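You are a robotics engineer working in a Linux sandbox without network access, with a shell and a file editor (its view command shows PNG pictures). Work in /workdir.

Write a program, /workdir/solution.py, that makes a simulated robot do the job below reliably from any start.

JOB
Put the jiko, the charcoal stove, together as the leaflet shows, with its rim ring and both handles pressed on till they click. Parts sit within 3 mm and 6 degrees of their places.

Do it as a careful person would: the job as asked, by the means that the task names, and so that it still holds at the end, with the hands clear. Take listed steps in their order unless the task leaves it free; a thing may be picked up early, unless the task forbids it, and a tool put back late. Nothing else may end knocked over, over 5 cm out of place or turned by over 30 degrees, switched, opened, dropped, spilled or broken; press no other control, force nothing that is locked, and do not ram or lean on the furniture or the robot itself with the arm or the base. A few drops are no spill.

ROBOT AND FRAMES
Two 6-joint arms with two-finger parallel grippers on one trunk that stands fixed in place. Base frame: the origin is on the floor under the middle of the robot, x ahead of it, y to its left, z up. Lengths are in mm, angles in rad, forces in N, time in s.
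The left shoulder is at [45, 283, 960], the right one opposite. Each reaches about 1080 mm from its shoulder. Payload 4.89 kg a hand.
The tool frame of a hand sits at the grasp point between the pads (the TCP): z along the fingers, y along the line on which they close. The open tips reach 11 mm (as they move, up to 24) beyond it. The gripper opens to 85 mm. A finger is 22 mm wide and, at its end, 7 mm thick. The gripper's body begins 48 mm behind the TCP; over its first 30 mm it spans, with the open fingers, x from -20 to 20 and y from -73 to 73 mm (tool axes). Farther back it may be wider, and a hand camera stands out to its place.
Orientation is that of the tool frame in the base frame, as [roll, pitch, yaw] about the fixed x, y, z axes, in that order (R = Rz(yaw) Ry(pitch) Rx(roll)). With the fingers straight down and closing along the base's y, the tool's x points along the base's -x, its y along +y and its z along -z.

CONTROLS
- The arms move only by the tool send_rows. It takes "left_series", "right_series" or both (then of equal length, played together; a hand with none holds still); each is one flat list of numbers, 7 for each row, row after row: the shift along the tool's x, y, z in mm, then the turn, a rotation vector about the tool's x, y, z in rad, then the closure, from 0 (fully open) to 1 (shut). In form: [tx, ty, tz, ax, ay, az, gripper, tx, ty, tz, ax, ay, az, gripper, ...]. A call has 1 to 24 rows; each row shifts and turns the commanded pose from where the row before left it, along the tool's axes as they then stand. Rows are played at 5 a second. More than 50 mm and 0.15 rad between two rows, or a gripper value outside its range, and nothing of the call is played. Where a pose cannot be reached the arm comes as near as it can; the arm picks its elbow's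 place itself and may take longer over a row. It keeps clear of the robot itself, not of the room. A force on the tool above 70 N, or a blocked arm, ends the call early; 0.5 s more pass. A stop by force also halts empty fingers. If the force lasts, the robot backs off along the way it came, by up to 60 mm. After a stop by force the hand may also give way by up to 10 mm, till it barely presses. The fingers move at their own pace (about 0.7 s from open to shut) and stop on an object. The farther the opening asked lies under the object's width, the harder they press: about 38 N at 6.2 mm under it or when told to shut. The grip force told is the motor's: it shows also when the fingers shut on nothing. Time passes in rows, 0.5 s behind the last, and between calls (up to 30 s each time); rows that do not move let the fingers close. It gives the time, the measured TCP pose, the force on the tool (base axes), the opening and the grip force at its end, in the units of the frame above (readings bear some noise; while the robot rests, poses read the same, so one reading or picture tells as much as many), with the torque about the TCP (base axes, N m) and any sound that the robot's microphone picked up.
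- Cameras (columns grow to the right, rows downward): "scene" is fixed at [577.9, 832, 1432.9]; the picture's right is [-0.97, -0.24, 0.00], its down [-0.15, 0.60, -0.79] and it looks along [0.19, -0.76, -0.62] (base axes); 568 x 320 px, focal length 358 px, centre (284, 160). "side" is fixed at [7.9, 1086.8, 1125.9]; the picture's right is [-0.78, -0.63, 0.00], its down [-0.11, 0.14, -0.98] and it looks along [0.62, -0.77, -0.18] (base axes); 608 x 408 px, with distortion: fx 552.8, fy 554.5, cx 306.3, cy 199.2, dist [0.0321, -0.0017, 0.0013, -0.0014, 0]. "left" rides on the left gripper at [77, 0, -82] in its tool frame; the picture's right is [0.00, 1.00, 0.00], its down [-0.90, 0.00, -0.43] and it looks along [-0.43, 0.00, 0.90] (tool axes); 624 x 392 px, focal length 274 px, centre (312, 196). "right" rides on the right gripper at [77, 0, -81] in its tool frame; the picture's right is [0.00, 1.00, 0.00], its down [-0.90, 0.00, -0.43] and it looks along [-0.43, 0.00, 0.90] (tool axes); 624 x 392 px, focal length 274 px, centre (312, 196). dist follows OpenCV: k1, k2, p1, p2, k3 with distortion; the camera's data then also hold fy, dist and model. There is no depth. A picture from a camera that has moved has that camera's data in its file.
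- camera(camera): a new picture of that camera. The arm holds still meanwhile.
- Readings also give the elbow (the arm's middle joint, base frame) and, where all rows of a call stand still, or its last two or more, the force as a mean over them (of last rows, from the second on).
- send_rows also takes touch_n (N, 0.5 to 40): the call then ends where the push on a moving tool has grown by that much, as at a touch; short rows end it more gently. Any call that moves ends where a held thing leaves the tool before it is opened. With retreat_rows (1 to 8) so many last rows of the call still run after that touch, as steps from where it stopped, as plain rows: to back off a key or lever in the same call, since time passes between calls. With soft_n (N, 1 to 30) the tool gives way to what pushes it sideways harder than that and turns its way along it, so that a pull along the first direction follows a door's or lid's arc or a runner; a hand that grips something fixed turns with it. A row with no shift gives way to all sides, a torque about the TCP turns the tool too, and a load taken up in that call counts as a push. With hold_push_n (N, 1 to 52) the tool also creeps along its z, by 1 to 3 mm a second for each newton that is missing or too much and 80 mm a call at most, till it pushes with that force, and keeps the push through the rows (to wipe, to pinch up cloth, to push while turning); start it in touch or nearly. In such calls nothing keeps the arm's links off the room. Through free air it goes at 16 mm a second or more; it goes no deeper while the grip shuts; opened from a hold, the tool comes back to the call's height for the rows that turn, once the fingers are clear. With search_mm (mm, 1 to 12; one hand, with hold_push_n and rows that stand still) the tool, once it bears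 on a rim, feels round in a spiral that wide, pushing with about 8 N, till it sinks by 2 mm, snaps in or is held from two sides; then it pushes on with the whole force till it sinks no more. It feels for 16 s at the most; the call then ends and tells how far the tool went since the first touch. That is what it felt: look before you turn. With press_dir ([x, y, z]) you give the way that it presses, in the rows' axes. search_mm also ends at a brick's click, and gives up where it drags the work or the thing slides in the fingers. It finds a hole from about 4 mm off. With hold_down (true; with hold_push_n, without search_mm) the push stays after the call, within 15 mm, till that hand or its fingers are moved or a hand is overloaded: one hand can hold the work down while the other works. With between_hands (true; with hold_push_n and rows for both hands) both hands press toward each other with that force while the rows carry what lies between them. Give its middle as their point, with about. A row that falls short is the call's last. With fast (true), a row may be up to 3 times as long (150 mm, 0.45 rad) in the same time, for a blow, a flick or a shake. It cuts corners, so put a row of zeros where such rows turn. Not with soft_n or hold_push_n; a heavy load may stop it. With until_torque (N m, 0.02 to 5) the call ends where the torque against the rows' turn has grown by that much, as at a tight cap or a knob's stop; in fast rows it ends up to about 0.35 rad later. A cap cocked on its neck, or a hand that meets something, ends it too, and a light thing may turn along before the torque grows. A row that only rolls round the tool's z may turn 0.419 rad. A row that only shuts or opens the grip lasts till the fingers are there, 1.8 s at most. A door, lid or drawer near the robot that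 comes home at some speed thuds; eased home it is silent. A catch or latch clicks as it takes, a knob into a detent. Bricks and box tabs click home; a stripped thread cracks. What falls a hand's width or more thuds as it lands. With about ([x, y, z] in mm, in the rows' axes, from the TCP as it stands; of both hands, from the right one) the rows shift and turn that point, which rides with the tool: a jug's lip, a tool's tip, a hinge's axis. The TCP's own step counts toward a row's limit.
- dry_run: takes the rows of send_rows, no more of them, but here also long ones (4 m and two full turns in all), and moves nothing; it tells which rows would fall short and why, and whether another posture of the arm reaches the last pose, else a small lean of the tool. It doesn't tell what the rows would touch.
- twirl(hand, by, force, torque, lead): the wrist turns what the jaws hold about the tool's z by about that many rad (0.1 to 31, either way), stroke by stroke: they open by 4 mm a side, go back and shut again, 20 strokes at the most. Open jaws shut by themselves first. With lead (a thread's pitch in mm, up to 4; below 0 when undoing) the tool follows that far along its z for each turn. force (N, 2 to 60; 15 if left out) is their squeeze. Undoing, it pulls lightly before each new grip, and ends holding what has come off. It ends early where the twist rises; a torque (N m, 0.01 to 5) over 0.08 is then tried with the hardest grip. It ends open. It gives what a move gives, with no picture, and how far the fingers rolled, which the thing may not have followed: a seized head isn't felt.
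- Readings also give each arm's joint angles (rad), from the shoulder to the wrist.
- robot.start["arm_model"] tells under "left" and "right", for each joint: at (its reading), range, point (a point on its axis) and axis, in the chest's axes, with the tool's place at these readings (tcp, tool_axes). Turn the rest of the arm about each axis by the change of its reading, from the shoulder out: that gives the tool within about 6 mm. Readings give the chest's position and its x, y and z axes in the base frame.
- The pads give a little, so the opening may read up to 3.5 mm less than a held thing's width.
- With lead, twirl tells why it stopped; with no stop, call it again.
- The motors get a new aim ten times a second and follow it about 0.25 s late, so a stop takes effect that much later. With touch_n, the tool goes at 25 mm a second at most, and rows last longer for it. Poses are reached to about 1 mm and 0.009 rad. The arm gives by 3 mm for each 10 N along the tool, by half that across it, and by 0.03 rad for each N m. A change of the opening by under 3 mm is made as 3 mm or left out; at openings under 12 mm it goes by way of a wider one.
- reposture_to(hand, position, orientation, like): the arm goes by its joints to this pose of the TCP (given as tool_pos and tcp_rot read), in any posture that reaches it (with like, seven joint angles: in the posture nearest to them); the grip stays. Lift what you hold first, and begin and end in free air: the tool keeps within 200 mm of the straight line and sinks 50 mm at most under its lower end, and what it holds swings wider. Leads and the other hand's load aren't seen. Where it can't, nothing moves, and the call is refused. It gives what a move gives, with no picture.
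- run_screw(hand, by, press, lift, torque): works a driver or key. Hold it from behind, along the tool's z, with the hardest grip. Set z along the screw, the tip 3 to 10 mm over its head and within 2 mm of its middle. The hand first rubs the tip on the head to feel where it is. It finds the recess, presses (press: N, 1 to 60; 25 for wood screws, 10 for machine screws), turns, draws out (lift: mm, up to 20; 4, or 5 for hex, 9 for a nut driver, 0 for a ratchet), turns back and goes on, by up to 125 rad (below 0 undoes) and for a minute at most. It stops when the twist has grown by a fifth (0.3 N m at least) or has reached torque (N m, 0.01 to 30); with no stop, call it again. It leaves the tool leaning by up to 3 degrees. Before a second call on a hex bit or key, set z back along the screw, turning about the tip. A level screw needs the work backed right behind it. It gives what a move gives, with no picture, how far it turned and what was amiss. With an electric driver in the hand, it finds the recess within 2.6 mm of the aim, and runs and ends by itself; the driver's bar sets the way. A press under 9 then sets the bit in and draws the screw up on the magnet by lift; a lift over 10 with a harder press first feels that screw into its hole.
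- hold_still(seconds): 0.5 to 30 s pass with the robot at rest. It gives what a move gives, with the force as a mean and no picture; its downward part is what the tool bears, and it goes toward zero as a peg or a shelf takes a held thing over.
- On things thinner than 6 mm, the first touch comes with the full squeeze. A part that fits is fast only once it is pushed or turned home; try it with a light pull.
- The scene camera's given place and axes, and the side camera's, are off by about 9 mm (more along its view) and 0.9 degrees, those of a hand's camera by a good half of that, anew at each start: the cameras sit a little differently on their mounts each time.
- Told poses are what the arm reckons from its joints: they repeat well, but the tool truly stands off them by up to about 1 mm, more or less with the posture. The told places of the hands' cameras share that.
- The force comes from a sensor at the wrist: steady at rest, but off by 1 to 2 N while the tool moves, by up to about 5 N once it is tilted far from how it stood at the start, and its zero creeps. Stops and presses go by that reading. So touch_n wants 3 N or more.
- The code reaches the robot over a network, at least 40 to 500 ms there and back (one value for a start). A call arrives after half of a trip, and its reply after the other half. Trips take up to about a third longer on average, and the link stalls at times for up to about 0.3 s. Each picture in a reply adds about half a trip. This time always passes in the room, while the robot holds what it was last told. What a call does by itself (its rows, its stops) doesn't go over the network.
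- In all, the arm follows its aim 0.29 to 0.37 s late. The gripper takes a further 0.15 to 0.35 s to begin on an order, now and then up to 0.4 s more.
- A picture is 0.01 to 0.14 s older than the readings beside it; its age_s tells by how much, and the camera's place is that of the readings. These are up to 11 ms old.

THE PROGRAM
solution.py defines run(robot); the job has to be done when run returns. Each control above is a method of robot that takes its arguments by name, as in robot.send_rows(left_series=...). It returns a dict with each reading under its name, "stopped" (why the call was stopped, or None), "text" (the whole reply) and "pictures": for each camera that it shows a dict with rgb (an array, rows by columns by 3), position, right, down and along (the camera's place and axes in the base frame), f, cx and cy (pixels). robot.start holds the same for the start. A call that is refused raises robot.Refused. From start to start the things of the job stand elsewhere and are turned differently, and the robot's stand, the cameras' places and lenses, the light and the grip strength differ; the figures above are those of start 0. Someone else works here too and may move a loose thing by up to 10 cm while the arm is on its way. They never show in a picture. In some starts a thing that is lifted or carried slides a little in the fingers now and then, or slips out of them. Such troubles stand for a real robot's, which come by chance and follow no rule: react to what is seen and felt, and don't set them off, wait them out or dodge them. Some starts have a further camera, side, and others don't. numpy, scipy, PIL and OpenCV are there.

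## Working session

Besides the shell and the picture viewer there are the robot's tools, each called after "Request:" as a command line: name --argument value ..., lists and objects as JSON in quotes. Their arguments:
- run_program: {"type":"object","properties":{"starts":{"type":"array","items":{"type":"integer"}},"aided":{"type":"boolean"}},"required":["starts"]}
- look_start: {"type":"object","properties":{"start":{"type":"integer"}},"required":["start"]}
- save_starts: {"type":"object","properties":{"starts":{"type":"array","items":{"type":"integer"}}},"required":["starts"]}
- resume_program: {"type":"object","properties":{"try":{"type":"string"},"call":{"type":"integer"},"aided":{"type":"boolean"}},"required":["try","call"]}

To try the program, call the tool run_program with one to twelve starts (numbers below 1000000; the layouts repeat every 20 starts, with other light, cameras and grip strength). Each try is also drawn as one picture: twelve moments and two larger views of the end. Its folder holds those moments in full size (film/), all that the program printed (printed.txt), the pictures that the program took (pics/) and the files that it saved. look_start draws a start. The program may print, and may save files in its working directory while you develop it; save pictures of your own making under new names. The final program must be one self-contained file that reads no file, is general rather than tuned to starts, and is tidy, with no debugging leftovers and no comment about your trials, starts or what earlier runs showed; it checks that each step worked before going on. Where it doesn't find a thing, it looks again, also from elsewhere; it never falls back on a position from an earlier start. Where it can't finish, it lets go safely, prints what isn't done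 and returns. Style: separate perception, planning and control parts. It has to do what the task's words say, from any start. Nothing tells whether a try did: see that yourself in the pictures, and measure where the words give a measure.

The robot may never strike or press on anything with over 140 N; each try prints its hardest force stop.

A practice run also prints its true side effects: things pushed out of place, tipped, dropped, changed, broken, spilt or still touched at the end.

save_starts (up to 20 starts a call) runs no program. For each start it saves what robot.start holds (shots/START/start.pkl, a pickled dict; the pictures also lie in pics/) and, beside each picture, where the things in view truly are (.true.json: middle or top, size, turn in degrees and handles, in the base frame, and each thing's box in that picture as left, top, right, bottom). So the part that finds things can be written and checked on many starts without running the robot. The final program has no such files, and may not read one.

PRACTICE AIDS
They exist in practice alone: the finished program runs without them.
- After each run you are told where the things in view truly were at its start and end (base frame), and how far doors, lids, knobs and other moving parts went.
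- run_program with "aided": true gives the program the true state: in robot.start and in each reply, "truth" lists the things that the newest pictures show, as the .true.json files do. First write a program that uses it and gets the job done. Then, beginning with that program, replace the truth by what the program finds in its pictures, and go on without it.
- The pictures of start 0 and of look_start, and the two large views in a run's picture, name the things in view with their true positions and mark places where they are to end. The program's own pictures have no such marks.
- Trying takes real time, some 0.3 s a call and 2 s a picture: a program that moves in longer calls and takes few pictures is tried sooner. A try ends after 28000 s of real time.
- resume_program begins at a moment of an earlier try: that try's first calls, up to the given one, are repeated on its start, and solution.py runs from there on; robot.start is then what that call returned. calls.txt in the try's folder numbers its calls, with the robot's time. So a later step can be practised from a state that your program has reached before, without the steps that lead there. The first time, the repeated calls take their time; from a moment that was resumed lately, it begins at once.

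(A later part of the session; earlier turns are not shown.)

```bash
cd /workdir; wc -l src/*.py; cat mk.sh; cat src/70_job.py
```

```text
    27 src/00_header.py
   334 src/10_geometry.py
   145 src/20_robot_model.py
   227 src/30_parts.py
   452 src/40_perception.py
   187 src/45_world.py
   446 src/50_planning.py
   116 src/60_control.py
   409 src/70_job.py
  2343 total
#!/bin/sh
cd /workdir; cat src/*.py > solution.py; [ "$1" = final ] || cat dev/wrap.py >> solution.py; python -m py_compile solution.py
# =====================================================================================
# The job
# =====================================================================================

ATTEMPTS = 10  # for each step


class Job:
    """Works through the leaflet. A step that meets a setback is taken up again from how things then stand."""

    def __init__(self, robot):
        self.driver = Driver(robot)
        self.arms = self.driver.arms
        self.world = World(self.arms)
        self.surveys = itertools.count()

    # ----- moving through free air

    def park(self, arm):
        goal = pose((600, 520 * arm.outward, 1090), DOWN)
        if arm.load is None and gap(arm.pose, goal)[0] > 10:
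            path = plan_route(Obstacles(self.world, arm), goal)
            if path:
                self.driver.follow(arm, path)

    def go(self, arm, goal, then=()):
        """Takes the tool to the goal. The other arm makes way if need be, also for the poses that come then."""
        other = self.world.other(arm)
        if arms_apart(self.world, arm, [goal, *then]) < 14:
            self.park(other)
        path = plan_route(Obstacles(self.world, arm), goal)
        if path is None:
            self.park(other)
            path = plan_route(Obstacles(self.world, arm), goal) or plan_route(Obstacles(self.world, arm), goal, 5.0)
        if path is None:
            raise Setback(f"there is no free way for the {arm.side} arm")
        self.driver.follow(arm, path)

    def back_out(self, arms, distance=STANDOFF):
        self.driver.slide({arm: arm.pose @ shift(z=-distance) for arm in arms}, step=15.0, touch_n=12.0)

    def rise(self):
        """Lifts the hands, with their loads, higher than anything of the job stands."""
        for arm in self.arms:
            lowest = min(arm.pose[2, 3] - 25, np.inf if arm.load is None else arm.load.points(300)[:, 2].min())
            if lowest < self.world.table + 165:
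                self.driver.slide({arm: shift(z=self.world.table + 170 - lowest) @ arm.pose}, touch_n=12.0)

    # ----- looking

    def picture(self, arm):
        return Picture(self.driver.photo(arm), arm, self.arms)

    def survey(self):
        """Pictures of the whole table, from other places each time."""
        pictures, seed = [], next(self.surveys)
        for arm in self.arms:
            for tool in survey_poses(arm, seed):
                self.go(arm, tool)
                pictures.append(self.picture(arm))
        return pictures

    def views(self, targets, distance, count=2, pictures=()):
        """Pictures of the target points from different sides, by the nearer hand that is free, after any that are given."""
        centre = targets.mean(axis=0)
        arms = sorted((arm for arm in self.arms if arm.load is None), key=lambda arm: -arm.outward * centre[1])
        pictures = list(pictures)
        for _ in range(count):
            earlier = [unit(centre - picture.camera[:3, 3]) for picture in pictures]
            for arm in arms:
                path = plan_view(self.world, arm, targets, distance, earlier)
                if path:
                    self.driver.follow(arm, path)
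                    pictures.append(self.picture(arm))
                    break
        if not pictures:
            raise Setback("there is no free place to look from")
        return pictures

    def watch(self, holder, seat, poses, pictures=()):
        """Brings the free hand's camera to see the seat's opening, keeping clear of the holder at the poses.

        It looks from the side or, if there are pictures already, from where they do not.
        """
        world, arm = self.world, self.world.other(holder)
        tips = seat.tip + np.outer(seat.start + np.array([-10, 0, 15, 35]), -seat.way)
        targets = apply(world.body.pose @ seat.poses[0], tips)
        cameras = [picture.camera for picture in pictures] or [holder.pose @ holder.mount]
        earlier = [unit(targets[0] - camera[:3, 3]) for camera in cameras]
        distance, elevations = 140 + 0.6 * seat.kind.shape.radius, (70, 50, 30) if pictures else (50, 35, 20)
        path = plan_view(world, arm, targets, distance, earlier, elevations, [holder.pose, *poses])
        if path:
            self.driver.follow(arm, path)

    def find_body(self):
        self.rise()
        for distance in (300, 360):
            if self.world.locate_body(self.views(self.world.body.points(), distance, 3)):
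                return
        raise Setback("the body is not to be seen")

    def fetch(self, seat):
        """A loose part for this seat, measured from close by, and its pictures. One that lies on the stove comes first."""
        world, kind = self.world, seat.kind
        if not world.loose(kind):
            world.look_for([kind], self.survey())
        if not world.loose(kind):
            raise Setback(f"no {kind.name} is to be seen")
        thing = min(world.loose(kind), key=lambda thing: (not world.is_over_body(thing), thing.tries,
                                                          np.linalg.norm(thing.middle - world.body.middle)))
        thing.tries += 1
        for _ in range(3):
            believed = thing.middle
            pictures = self.views(thing.points(), 150 + 0.8 * kind.shape.radius)
            if not world.locate(thing, pictures):
                break
            if np.linalg.norm(thing.middle - believed) < 25:
                world.look_for(PARTS, pictures, thing.middle)
                return thing, pictures
        pictures = self.views(thing.points(), 340, 3)
        world.things.remove(thing)
        world.look_for([kind], pictures, thing.middle, 260.0)
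        raise Setback(f"the {kind.name} was not where it was last seen")

    # ----- gripping

    def close_in(self, thing, hands, earlier=()):
        """Grips a thing with the hands (a grip for each arm), after a last look from close by.

        earlier: the pictures in which it was measured on the way here.
        """
        world, driver = self.world, self.driver
        driver.set_openings({arm: grip.opening for arm, grip in hands.items()})
        self.stand_off(thing, hands)
        pictures = [self.picture(arm) for arm in (*hands, *(arm for arm in self.arms if arm.load is thing))]
        believed, middle = thing.pose, thing.middle
        if not world.track(thing, pictures) or np.linalg.norm(thing.middle - middle) > 8:
            raise Setback(f"the {thing.kind.name} has been moved")
        if earlier:
            world.move(thing, believed)
        world.refine([thing], [*pictures, *earlier])
        for arm, grip in hands.items():
            driver.settle(arm, thing.pose @ grip.tool @ shift(z=-28))
        driver.slide({arm: thing.pose @ grip.tool for arm, grip in hands.items()}, step=5.0, touch_n=4.5)
        if any(gap(arm.pose, thing.pose @ grip.tool)[0] > 3.5 for arm, grip in hands.items()):
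            self.back_out(hands)
            raise Setback(f"a finger met something on its way to the {thing.kind.name}")
        driver.set_openings(dict.fromkeys(hands, 0.0))
        if not all(grip.is_filled(arm.width) and arm.width < grip.width + 5 for arm, grip in hands.items()):
            self.let_go(hands)
            raise Setback(f"the {thing.kind.name} was not gripped as meant")

    def stand_off(self, thing, hands):
        """Brings the hands to where they stand off before their grips."""
        for arm, grip in hands.items():
            self.go(arm, thing.pose @ grip.approach()[-1], thing.pose @ grip.approach())

    def let_go(self, hands):
        """Opens the hands, a little at first so that what they held settles gently, and draws them back."""
        for arm in hands:
            arm.load = None
        self.driver.set_openings({arm: min(grip.width + 5, grip.opening) for arm, grip in hands.items()})
        self.driver.set_openings({arm: grip.opening for arm, grip in hands.items()})
        self.back_out(hands)

    def take_up(self, arm, thing, grip):
        arm.load, arm.grip = thing, copy.copy(grip)

    def pick(self, seat):
        """Takes up a part for the seat, unless it is found to lie there already."""
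        thing, pictures = self.fetch(seat)
        if seat.holds(self.world.on_body(thing), thing.refits):
            thing.seat = seat
            return
        choice = plan_pick(self.world, thing, seat) or plan_pick(self.world, thing, seat, 2.5)
        if choice is None:
            self.stand_body()
            raise Setback(f"no grip reaches the {thing.kind.name}")
        arm, grip = choice
        thing.snags.append(grip.tool[:3, 2])
        self.close_in(thing, {arm: grip}, pictures)
        thing.snags.clear()
        self.take_up(arm, thing, grip)
        if self.driver.slide({arm: plan_exit(self.world, arm)}, step=6.0, touch_n=18.0):
            self.let_go({arm: grip})
            raise Setback(f"the {thing.kind.name} is caught on something")
        self.world.track(thing, [self.picture(arm)])

    def hand_over(self, giver, seat):
        """Passes the load to the other hand, in a grip with which it can be seated. Gives that arm."""
        thing, given, taker = giver.load, giver.grip, self.world.other(giver)
        plan = plan_handover(self.world, giver, given, thing, seat)
        if plan is None:
            self.set_down(giver)
            raise Setback(f"the {thing.kind.name} can't be seated as it is held")
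        place, grip = plan
        self.go(giver, place @ given.tool)
        self.close_in(thing, {taker: grip})
        self.take_up(taker, thing, grip)
        self.let_go({giver: given})
        return taker

    def set_down(self, arm):
        """Puts the load on a free spot of the table."""
        path = plan_set_down(self.world, arm)
        if path is None:
            self.park(self.world.other(arm))
            self.driver.slide({arm: plan_exit(self.world, arm)}, step=6.0, touch_n=8.0)
            raise Setback(f"there is no place to put the {arm.load.kind.name} down")
        self.driver.follow(arm, path)
        self.driver.slide({arm: shift(z=-40) @ arm.pose}, step=3.0, touch_n=4.0)
        self.let_go({arm: arm.grip})

    # ----- the steps

    def read_scene(self):
        world = self.world
        world.read_scene(self.survey())
        if world.body is None:
            raise Setback("the body is not to be seen")
        if any(map(world.missing, PARTS)):
            world.look_for(PARTS, self.survey())

    def stand_body(self):
        """Carries the body, with both hands, to where its mouth faces the robot and all of it is in reach."""
        world = self.world
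        for _ in range(6):
            goal = plan_stand(world)
            plan = None if goal is None else plan_carry(world, goal)
            if plan is None:
                return
            places, hands = plan
            self.close_in(world.body, hands)
            places = pose(world.body.pose[:3, 3] - places[0][:3, 3]) @ places
            holds = {arm: inv(places[0]) @ arm.pose for arm in hands}
            lifts = np.r_[2, 5, 8, np.full(len(places) + 1, 11.0)]
            stages = [places[0]] * 3 + [*places, places[-1]]
            course = np.array([shift(z=lift) @ place for lift, place in zip(lifts, stages)])
            self.driver.play({arm: course @ hold for arm, hold in holds.items()})
            self.driver.slide({arm: shift(z=-11) @ arm.pose for arm in hands}, step=2.5)
            arm = self.arms[0]
            world.move(world.body, arm.pose @ inv(holds[arm]))
            self.let_go(hands)
            if not world.track(world.body, [self.picture(arm) for arm in hands]):
                self.find_body()

    def measure_load(self, arm, pictures):
        """Measures the held part and the body against each other."""
        world, thing = self.world, arm.load
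        if not world.track(world.body, pictures):
            raise Setback("the body has been moved")
        if not world.track(thing, pictures):
            world.locate(thing, [pictures[0], *self.views(thing.points(), 150 + 0.8 * thing.kind.shape.radius)])
            raise Setback(f"the {thing.kind.name} has shifted in the hand")
        world.refine([thing, world.body], pictures)

    def aim(self, fitting):
        """Brings the held part to just before its opening, measured from three sides."""
        arm, seat, other = fitting.arm, fitting.seat, self.world.other(fitting.arm)
        self.go(arm, fitting.tool(seat.start, seat.hover), fitting.course())
        self.watch(arm, seat, fitting.course())
        self.measure_load(arm, [self.picture(arm), self.picture(other)])
        if np.any(np.greater(gap(arm.pose, fitting.tool(seat.start, seat.hover)), (15, 8))):
            raise Setback(f"the {seat.kind.name} has shifted")
        self.driver.settle(arm, fitting.tool(seat.start), fitting.tip)
        pictures = [self.picture(arm), self.picture(other)]
        self.watch(arm, seat, fitting.course(), pictures)
        self.measure_load(arm, [*pictures, self.picture(other)])
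        self.driver.settle(arm, fitting.tool(seat.entry + 4), fitting.tip)

    def insert(self, fitting):
        """Eases the held part into its seat and lets go of it; if it does not go in, draws it out again."""
        driver, arm, seat, thing = self.driver, fitting.arm, fitting.seat, fitting.arm.load

        def advance(distance, **options):
            driver.slide({arm: pose(distance * fitting.way) @ arm.pose}, **options)

        self.aim(fitting)
        free, driver.clicked = arm.force, False
        advance(min(fitting.remaining + 2, 45), step=2.5, touch_n=4.5)
        if seat.play is not None and fitting.remaining > seat.entry - 9:
            driver.push(arm, fitting.way, 8.0, search_mm=4.0)
            driver.relax(arm, free)
        for _ in range(4):
            if seat.short + 2 < fitting.remaining < max(seat.entry - 9, 7):
                advance(fitting.remaining + 2, step=4.0, touch_n=6.0, soft_n=2.0)
        if fitting.remaining > seat.short + 4:
            advance(fitting.remaining - seat.start - 2, step=6.0, touch_n=15.0)
            raise Setback(f"the {thing.kind.name} did not go in")
        if seat.lift:
            driver.push(arm, fitting.way, 4.0)
            driver.slide({arm: shift(z=-seat.lift) @ arm.pose}, step=1.5, touch_n=3.5)
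        if seat.hands == 1:
            driver.press([arm], fitting.way, 28.0)
        driver.relax(arm, free)
        thing.seat = seat
        self.let_go({arm: arm.grip})
        thing.pose, thing.clicked = self.world.body.pose @ fitting.place, bool(seat.presses) and driver.clicked

    def press_home(self, thing):
        """Presses a part with the shut finger tips till it clicks."""
        seat, driver = thing.seat, self.driver
        hands = plan_hands(self.world, thing, seat.presses, [thing.pose], seat.hands)
        if hands is None:
            self.stand_body()
            raise Setback(f"the {thing.kind.name} is out of reach for pressing")
        driver.clicked = False
        driver.set_openings(dict.fromkeys(hands, 0.0))
        self.stand_off(thing, hands)
        for arm, grip in hands.items():
            driver.settle(arm, shift(z=12) @ thing.pose @ grip.tool)
            driver.slide({arm: shift(z=-18) @ arm.pose}, step=2.5, touch_n=3.5)
        driver.press(list(hands), -Z, 28.0)
        thing.clicked = driver.clicked
        self.back_out(hands)

    def inspect(self, thing, pictures):
        """Whether the pictures show the part in its place."""
        world = self.world
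        if not (world.track(world.body, pictures) and world.track(thing, pictures)):
            return False
        world.gauge(thing, pictures)
        return thing.seat.holds(world.on_body(thing), thing.refits)

    def check(self, thing):
        """Makes sure by eye that a part is in its place. One that is not, and has not clicked, counts as loose again."""
        distance = 160 + 0.8 * thing.kind.shape.radius
        if self.inspect(thing, self.views(thing.points(), distance, 1, [self.picture(arm) for arm in self.arms])):
            return
        self.find_body()
        if not self.inspect(thing, self.views(thing.points(), distance, 3)) and not thing.clicked:
            thing.seat, thing.tries, thing.refits = None, -1, thing.refits + 1
            raise Setback(f"the {thing.kind.name} is not in its place")

    def holder(self):
        return next((arm for arm in self.arms if arm.load is not None), None)

    def fill(self, seat):
        """Takes the step of the leaflet that fills this seat, or what is left of it."""
        world = self.world
        if world.occupant(seat) is None and self.holder() is None:
            self.pick(seat)
        if world.occupant(seat) is None:
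            arm = self.holder()
            place = plan_seating(world, arm, seat)
            if place is None:
                arm = self.hand_over(arm, seat)
                place = plan_seating(world, arm, seat)
            if place is None:
                raise Setback(f"the {seat.kind.name} can't be seated as it is held")
            self.insert(Fitting(world, arm, seat, place))
        thing = world.occupant(seat)
        self.check(thing)
        if seat.presses and not thing.clicked:
            self.press_home(thing)
            self.check(thing)
            if not thing.clicked:
                raise Setback(f"the {thing.kind.name} did not click")

    def review(self):
        """A last look at the stove. A part that only rests in a socket and has since left its place is fitted again."""
        pictures = self.views(self.world.body.points(), 280, 4)
        for seat in SEATS:
            thing = self.world.occupant(seat)
            if seat.play is not None and not seat.presses and (thing is None or not self.inspect(thing, pictures)):
                self.fill(seat)

    def recover(self):
        """After a setback: gives up a part that has left its hand, and finds the body again if it was lost."""
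        for arm in self.arms:
            if arm.load is not None and not arm.grip.is_filled(arm.width):
                thing, arm.load = arm.load, None
                self.world.let_fall(thing)
                self.rise()
        if self.world.body is not None and self.world.body.lost:
            self.find_body()

    def attempt(self, step, *arguments):
        """Tries a step till it works. Gives the last setback if it never does."""
        trouble = None
        for _ in range(ATTEMPTS):
            try:
                if trouble:
                    self.recover()
                return step(*arguments)
            except (Setback, ValueError, IndexError, cv2.error) as setback:  # the last three: pictures that make no sense
                trouble = setback
        return trouble

    def leave(self, arm):
        if arm.load is not None:
            self.set_down(arm)
        self.park(arm)

    def run(self):
        steps = [("finding the parts", self.read_scene), ("standing the body within reach", self.stand_body),
                 *((f"fitting the {seat.name}", functools.partial(self.fill, seat)) for seat in SEATS),
                 ("the last look", self.review)]
        for number, (_, step) in enumerate(steps):
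            trouble = self.attempt(step)
            if trouble:
                print(f"Not done: {', '.join(name for name, _ in steps[number:])}. Last setback: {trouble}.")
                break
        for arm in sorted(self.arms, key=lambda arm: arm.load is None):
            self.attempt(self.leave, arm)


def run(robot):
    Job(robot).run()
```

```bash
cd /workdir; cat src/45_world.py; cat src/60_control.py
```

```text
class World:
    """What is believed about the table and the things on it, and how pictures change that belief."""

    def __init__(self, arms):
        self.arms, self.things, self.body = arms, [], None
        self.table = 760.0  # the height of a usual table, till the body shows the true one
        self.top = Prism([rectangle(450, 1100, -750, 750)], -1, 0)  # its outline
        self.far = 1000.0  # things that are no part of the job may stand beyond this x

    def other(self, arm):
        return self.arms[arm is self.arms[0]]

    def besides(self, *things):
        return [thing for thing in self.things if thing not in things]

    def loose(self, kind):
        return [thing for thing in self.things if thing.kind is kind and thing.seat is None]

    def seated(self):
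        return [thing for thing in self.things if thing.seat is not None]

    def occupant(self, seat):
        return next((thing for thing in self.things if thing.seat is seat), None)

    def missing(self, kind):
        return sum(seat.kind is kind for seat in SEATS) - sum(thing.kind is kind for thing in self.things)

    def on_body(self, thing):
        """A thing's pose in the body's frame."""
        return inv(self.body.pose) @ thing.pose

    def is_by_body(self, point):
        return np.linalg.norm((point - self.body.pose[:3, 3])[:2]) < 150

    def is_over_body(self, thing):
        return self.is_by_body(thing.middle) and thing.points(300)[:, 2].min() > self.table + 40

    def whole(self, thing):
        """The shape of a thing; that of the body takes in the parts on it."""
        if thing is not self.body:
            return thing.kind.shape
        parts = thing, *self.seated()
        return Shape(*[solid.moved(self.on_body(part)) for part in parts for solid in part.kind.shape.solids])

    def margin(self, points):
        """How far inside the table's outline the points are."""
        return -self.top.outline_distance(np.reshape(points, (-1, 3))[:, :2])

    def area(self, near=None, reach=150.0):
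        """Where things may lie: on the table, this side of the far limit and, if asked, near a point."""
        low, high = self.top.low[:2], np.array([self.far - 10, self.top.high[1]])
        if near is not None:
            near = np.clip(near[:2], low, high)
            low, high = np.maximum(low, near - reach), np.minimum(high, near + reach)
        window = np.float32(rectangle(low[0], high[0], low[1], high[1]))
        return cv2.intersectConvexConvex(np.float32(self.top.a), window)[1][:, 0].astype(float)

    def floors(self, near=None):
        """The heights at which a part may lie: on the table, on a board and, near the stove, on its levels."""
        levels = (60, 78, 98, 118, 136) if near is not None and self.is_by_body(near) else ()
        return self.table + np.array([1, BOARD_THICKNESS, *levels])

    def let_fall(self, thing):
        """Takes a part that has left a hand to lie on whatever is under it."""
        points = thing.points(300)
        for drop in np.arange(0, max(points[:, 2].min() - self.table, 0) + 1, 2.0):
            lower = points - (drop + 2) * Z
            if any(other.kind.shape.distance(apply(inv(other.pose), lower)).min() < -1 for other in self.besides(thing)):
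                break
        thing.pose, thing.tries = shift(z=-drop) @ thing.pose, 0

    def move(self, thing, place):
        """Puts a thing at this pose. The body stays level on the table and takes along all that is on it."""
        if thing is self.body:
            place = shift(*place[:2, 3], self.table) @ turn(Z, bearing(place[:3, 0]))
            for part in self.seated():
                part.pose = place @ inv(thing.pose) @ part.pose
        thing.pose = place
        for arm in self.arms:
            if arm.load is thing:
                arm.grip.tool = inv(place) @ arm.pose

    def read_scene(self, pictures):
        """From the first pictures: the table, where the cameras sit on the hands, and the things."""
        for arm in self.arms:
            arm.table_colour = table_colour([picture for picture in pictures if picture.arm is arm], self.table)
        self.things, self.body, shake = [], None, spread(3, 0.3)
        search = Search(pictures, [], self.table - 60)
        self.add(search, search.find(BODY, self.area(), self.table + np.arange(-50, 51, 25), shake=shake))
        if not self.things:
            return
        self.body = self.things[0]
        self.calibrate(pictures)
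        self.top = Prism([Search(pictures, [], self.table).table_top()], -1, 0)
        search = Search(pictures, self.things, self.table, self.top)
        self.far = max(self.far, self.body.pose[0, 3] + 120)
        for kind in (LINER, GRATE, RING):
            self.add(search, search.find(kind, self.area(), [self.table + 5], shake=shake))
        self.add(search, search.boards(shake))
        self.calibrate(pictures)
        self.look_for((PAN, REST, HANDLE), pictures)

    def add(self, search, found):
        things = [thing for _, _, thing in found]
        self.things += things
        search.pass_over(things)

    def calibrate(self, pictures):
        fit({thing: spread(8, 2) for thing in self.things}, pictures, [], (10, 7, 5, 3, 2, 1.5), mounts=self.arms)
        self.table = self.body.pose[2, 3]
        self.move(self.body, self.body.pose)

    def look_for(self, kinds, pictures, near=None, reach=150.0):
        """Adds the parts of these kinds that are missing, where the pictures show them."""
        search = Search(pictures, self.things, self.table, self.top)
        for kind in kinds:
            stands = [[board.pose @ place] for board in self.things for held, place in board.kind.stands if held is kind]
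            if self.missing(kind):
                self.add(search, search.find(kind, self.area(near, reach), self.floors(near), self.missing(kind), stands))

    def locate(self, thing, pictures):
        """Measures a loose part anew, weighing the other ways in which it might lie. Tells whether it was seen."""
        search = Search(pictures, self.besides(thing), self.table)
        doubt = spread(4, 6)
        tries = [search.identify(thing.kind, [thing.pose], doubt)]
        if max(tries, key=first)[1] < SURE:
            tries += search.find(thing.kind, self.area(thing.middle), self.floors(thing.middle))
        return self.accept(thing, tries)

    def locate_body(self, pictures):
        """Searches for the body, with all that is on it, round its last place. Tells whether it was seen."""
        kind = Kind("stove", self.whole(self.body), [UPRIGHT], turns=BODY.turns, twins=BODY.twins, tilt=BODY.tilt)
        search = Search(pictures, self.besides(self.body, *self.seated()), self.table)
        found = search.find(kind, self.area(self.body.middle), [self.table], guesses=[[self.body.pose]])
        return self.accept(self.body, found)

    def accept(self, thing, tries):
        _, share, best = max(tries, key=first, default=(0, 0, None))
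        thing.lost = share <= RECOGNISED
        if not thing.lost:
            self.move(thing, best.pose)
        return not thing.lost

    def doubt(self, thing):
        """How a thing may have moved unseen: the body along the table, a part between the pads or along its socket."""
        if thing is self.body:
            return spread((2, 2, 0.7), (0.15, 0.15, 1.5))
        for arm in self.arms:
            if arm.load is thing:
                return spread((2.5, 0.8, 2.5), (1.5, 5, 1.5), pose(-thing.kind.shape.middle) @ arm.grip.tool)
        if thing.seat is not None and thing.seat.play is not None:
            return spread(0.6 + 3 * np.abs(thing.seat.way), thing.seat.play)
        return spread(2.5, 3)

    def track(self, thing, pictures):
        """Follows a thing from where it was believed to be. Tells whether it was seen.

        A pose farther off is taken only if the pictures speak clearly for it.
        """
        search = Search(pictures, self.besides(thing), self.table)
        kind, doubt, shake = thing.kind, self.doubt(thing), spread(1, 0.15)
        wide = 3 * doubt if thing.seat is None else spread(6, 6)
        near = best = search.judge(kind, thing.pose, doubt, shake)
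        for guess in (search.snap, search.polish, search.snap):
            best = max(best, search.judge(kind, guess(kind, best[2].pose, wide), doubt, shake), key=first)
            if best[1] > SURE:
                break
        needed = max(16, 1.1 * near[0] + 6 if near[1] > RECOGNISED else 0)
        return self.accept(thing, [near, best] if best[0] > needed else [near])

    def refine(self, things, pictures):
        """Measures things finely against each other, as the hand that took the first picture has to meet them."""
        copies = {Thing(thing.kind, thing.pose): self.doubt(thing) for thing in things}
        shake = {**dict.fromkeys(pictures, spread(1.2, 0.2)), pictures[0]: spread(0.1, 0.03)}
        fit(copies, pictures, self.besides(*things), (4, 2.5, 2, 1.5), shake)
        for thing, measured in zip(things, copies):
            self.move(thing, measured.pose)

    def gauge(self, thing, pictures):
        """Measures a part on the stove against the body alone, so that errors in the cameras' places cancel out."""
        part, body = Thing(thing.kind, thing.pose), Thing(BODY, self.body.pose)
        fit({part: self.doubt(thing), body: spread(2, (0.3, 0.3, 1.5))}, pictures, self.besides(thing, self.body),
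            (4, 2.5, 2, 1.5), dict.fromkeys(pictures, spread(2, 0.3)))
        self.move(self.body, body.pose)
        thing.pose = self.body.pose @ inv(body.pose) @ part.pose


# =====================================================================================
# Control: the only part that talks to the robot
# =====================================================================================

class Driver:
    """Plays tool paths, works the grippers and keeps the arms' readings up to date."""

    def __init__(self, robot):
        self.robot = robot
        self.arms = [Arm("left"), Arm("right")]
        self.clicked = False  # whether a click was heard since this was last cleared, and no pop after it
        self.read(robot.start)
        for arm in self.arms:
            arm.closure = float(np.clip(1 - arm.width / FULL_OPENING, 0, 1))
            photo = self.photo(arm)
            arm.mount = inv(arm.pose) @ frame(photo["position"], photo["along"], photo["right"])

    def read(self, reply):
        for arm in self.arms:
            arm.pose = pose(reply[f"{arm.side}_tool_pos"],
                            Rotation.from_euler("xyz", reply[f"{arm.side}_tcp_rot"]).as_matrix())
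            arm.width = float(np.clip(reply[f"{arm.side}_width"], 0, FULL_OPENING))
            arm.force = np.array(reply[f"{arm.side}_force"], float)
            if arm.load is not None:
                arm.load.pose = arm.pose @ arm.hold
        heard = str(reply.get("heard", ""))
        self.clicked = "pop" not in heard and (self.clicked or "snap" in heard or "click" in heard)

    def photo(self, arm):
        return self.robot.camera(camera=arm.side)["pictures"][arm.side]

    def play(self, paths, **options):
        """Runs each arm through its tool poses, one a row. Returns why it stopped early, or None."""
        count = max(map(len, paths.values()))
        rows = {}
        for arm, poses in paths.items():
            poses = [arm.pose, *poses, *[poses[-1]] * (count - len(poses))]
            rows[arm] = [[*untwist(inv(a) @ b), arm.closure] for a, b in zip(poses, poses[1:])]
        for begin in range(0, count, 24):
            series = {f"{arm.side}_series": [float(v) for row in rows[arm][begin:begin + 24] for v in row] for arm in rows}
            try:
                reply = self.robot.send_rows(**series, **options)
            except self.robot.Refused as refusal:
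                raise Setback(f"a move was refused: {refusal}") from None
            self.read(reply)
            for arm in self.arms:
                if arm.load is not None and not arm.grip.is_filled(arm.width):
                    raise Setback(f"the {arm.load.kind.name} left the {arm.side} hand")
            if reply["stopped"]:
                return reply["stopped"]
        return None

    def set_openings(self, widths):
        """Opens or shuts the hands, given by arm, and waits for the fingers."""
        closures = {arm: float(np.clip(1 - width / FULL_OPENING, 0, 1)) for arm, width in widths.items()}
        changed = [arm for arm in closures if abs(closures[arm] - arm.closure) > 0.01]
        for arm in changed:
            arm.closure = closures[arm]
        if changed:
            self.play({arm: [arm.pose] * 4 for arm in changed})

    def slide(self, goals, step=10.0, **options):
        """Moves straight to the goals, at most `step` mm a row. Returns why it stopped early, or None."""
        gaps = np.array([gap(arm.pose, goal) for arm, goal in goals.items()])
        count = int(max(gaps[:, 0].max() / step, gaps[:, 1].max() / min(step / 2, 6))) + 1
        shares = [min(row + 1, count) / count for row in range(count + 1)]
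        return self.play({arm: [blend(arm.pose, goal, s) for s in shares] for arm, goal in goals.items()}, **options)

    def settle(self, arm, goal, point=(0, 0, 0), touch=6.0):
        """Moves straight to a goal close by, then takes up what a point of the tool's frame is still off."""
        stopped = self.slide({arm: goal}, touch_n=touch) if gap(arm.pose, goal)[1] > 0.6 else None
        for _ in range(3):
            miss = apply(goal, point) - apply(arm.pose, point)
            if stopped or np.linalg.norm(miss) < 0.35:
                break
            stopped = self.slide({arm: pose(miss) @ arm.pose}, touch_n=touch)
        if stopped:
            raise Setback(f"the {arm.side} hand met something: {stopped}")

    def follow(self, arm, path):
        """Runs through a path in free air and comes to rest at its end."""
        stopped = self.play({arm: [*path, path[-1]]})
        if not stopped and gap(arm.pose, path[-1])[0] > 2.5:
            stopped = self.slide({arm: path[-1]})
        if stopped:
            raise Setback(f"the {arm.side} arm was stopped on its way: {stopped}")

    def push(self, arm, way, force, **options):
        """Creeps along a direction till the tool pushes with this force."""
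        self.play({arm: [arm.pose] * 2}, hold_push_n=force, press_dir=(way @ arm.pose[:3, :3]).tolist(), **options)

    def press(self, arms, way, most):
        """Pushes along a direction, a little harder at a time, till it clicks or each hand gives `most` N; then lets up."""
        free = {arm: arm.force for arm in arms}

        def pushes():
            return {arm: (free[arm] - arm.force) @ way for arm in arms}

        for _ in range(14):
            going = [arm for arm, push in pushes().items() if push < most]
            if self.clicked or not going or self.slide({arm: pose(2.5 * way) @ arm.pose for arm in going}):
                break
        for _ in range(4):  # in steps, since a pull on a gripped part would undo its click
            goals = {arm: pose(-way * (push - 2) / (2 * STIFFNESS)) @ arm.pose
                     for arm, push in pushes().items() if push > 6}
            if goals:
                self.slide(goals)

    def relax(self, arm, free):
        """Gives way to the level push on the tool, till the force reads as it did in free air."""
        for _ in range(3):
            push = (arm.force - free) * [1, 1, 0]
            if np.linalg.norm(push) > 3:
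                self.slide({arm: pose(push / (3 * STIFFNESS)) @ arm.pose})
```

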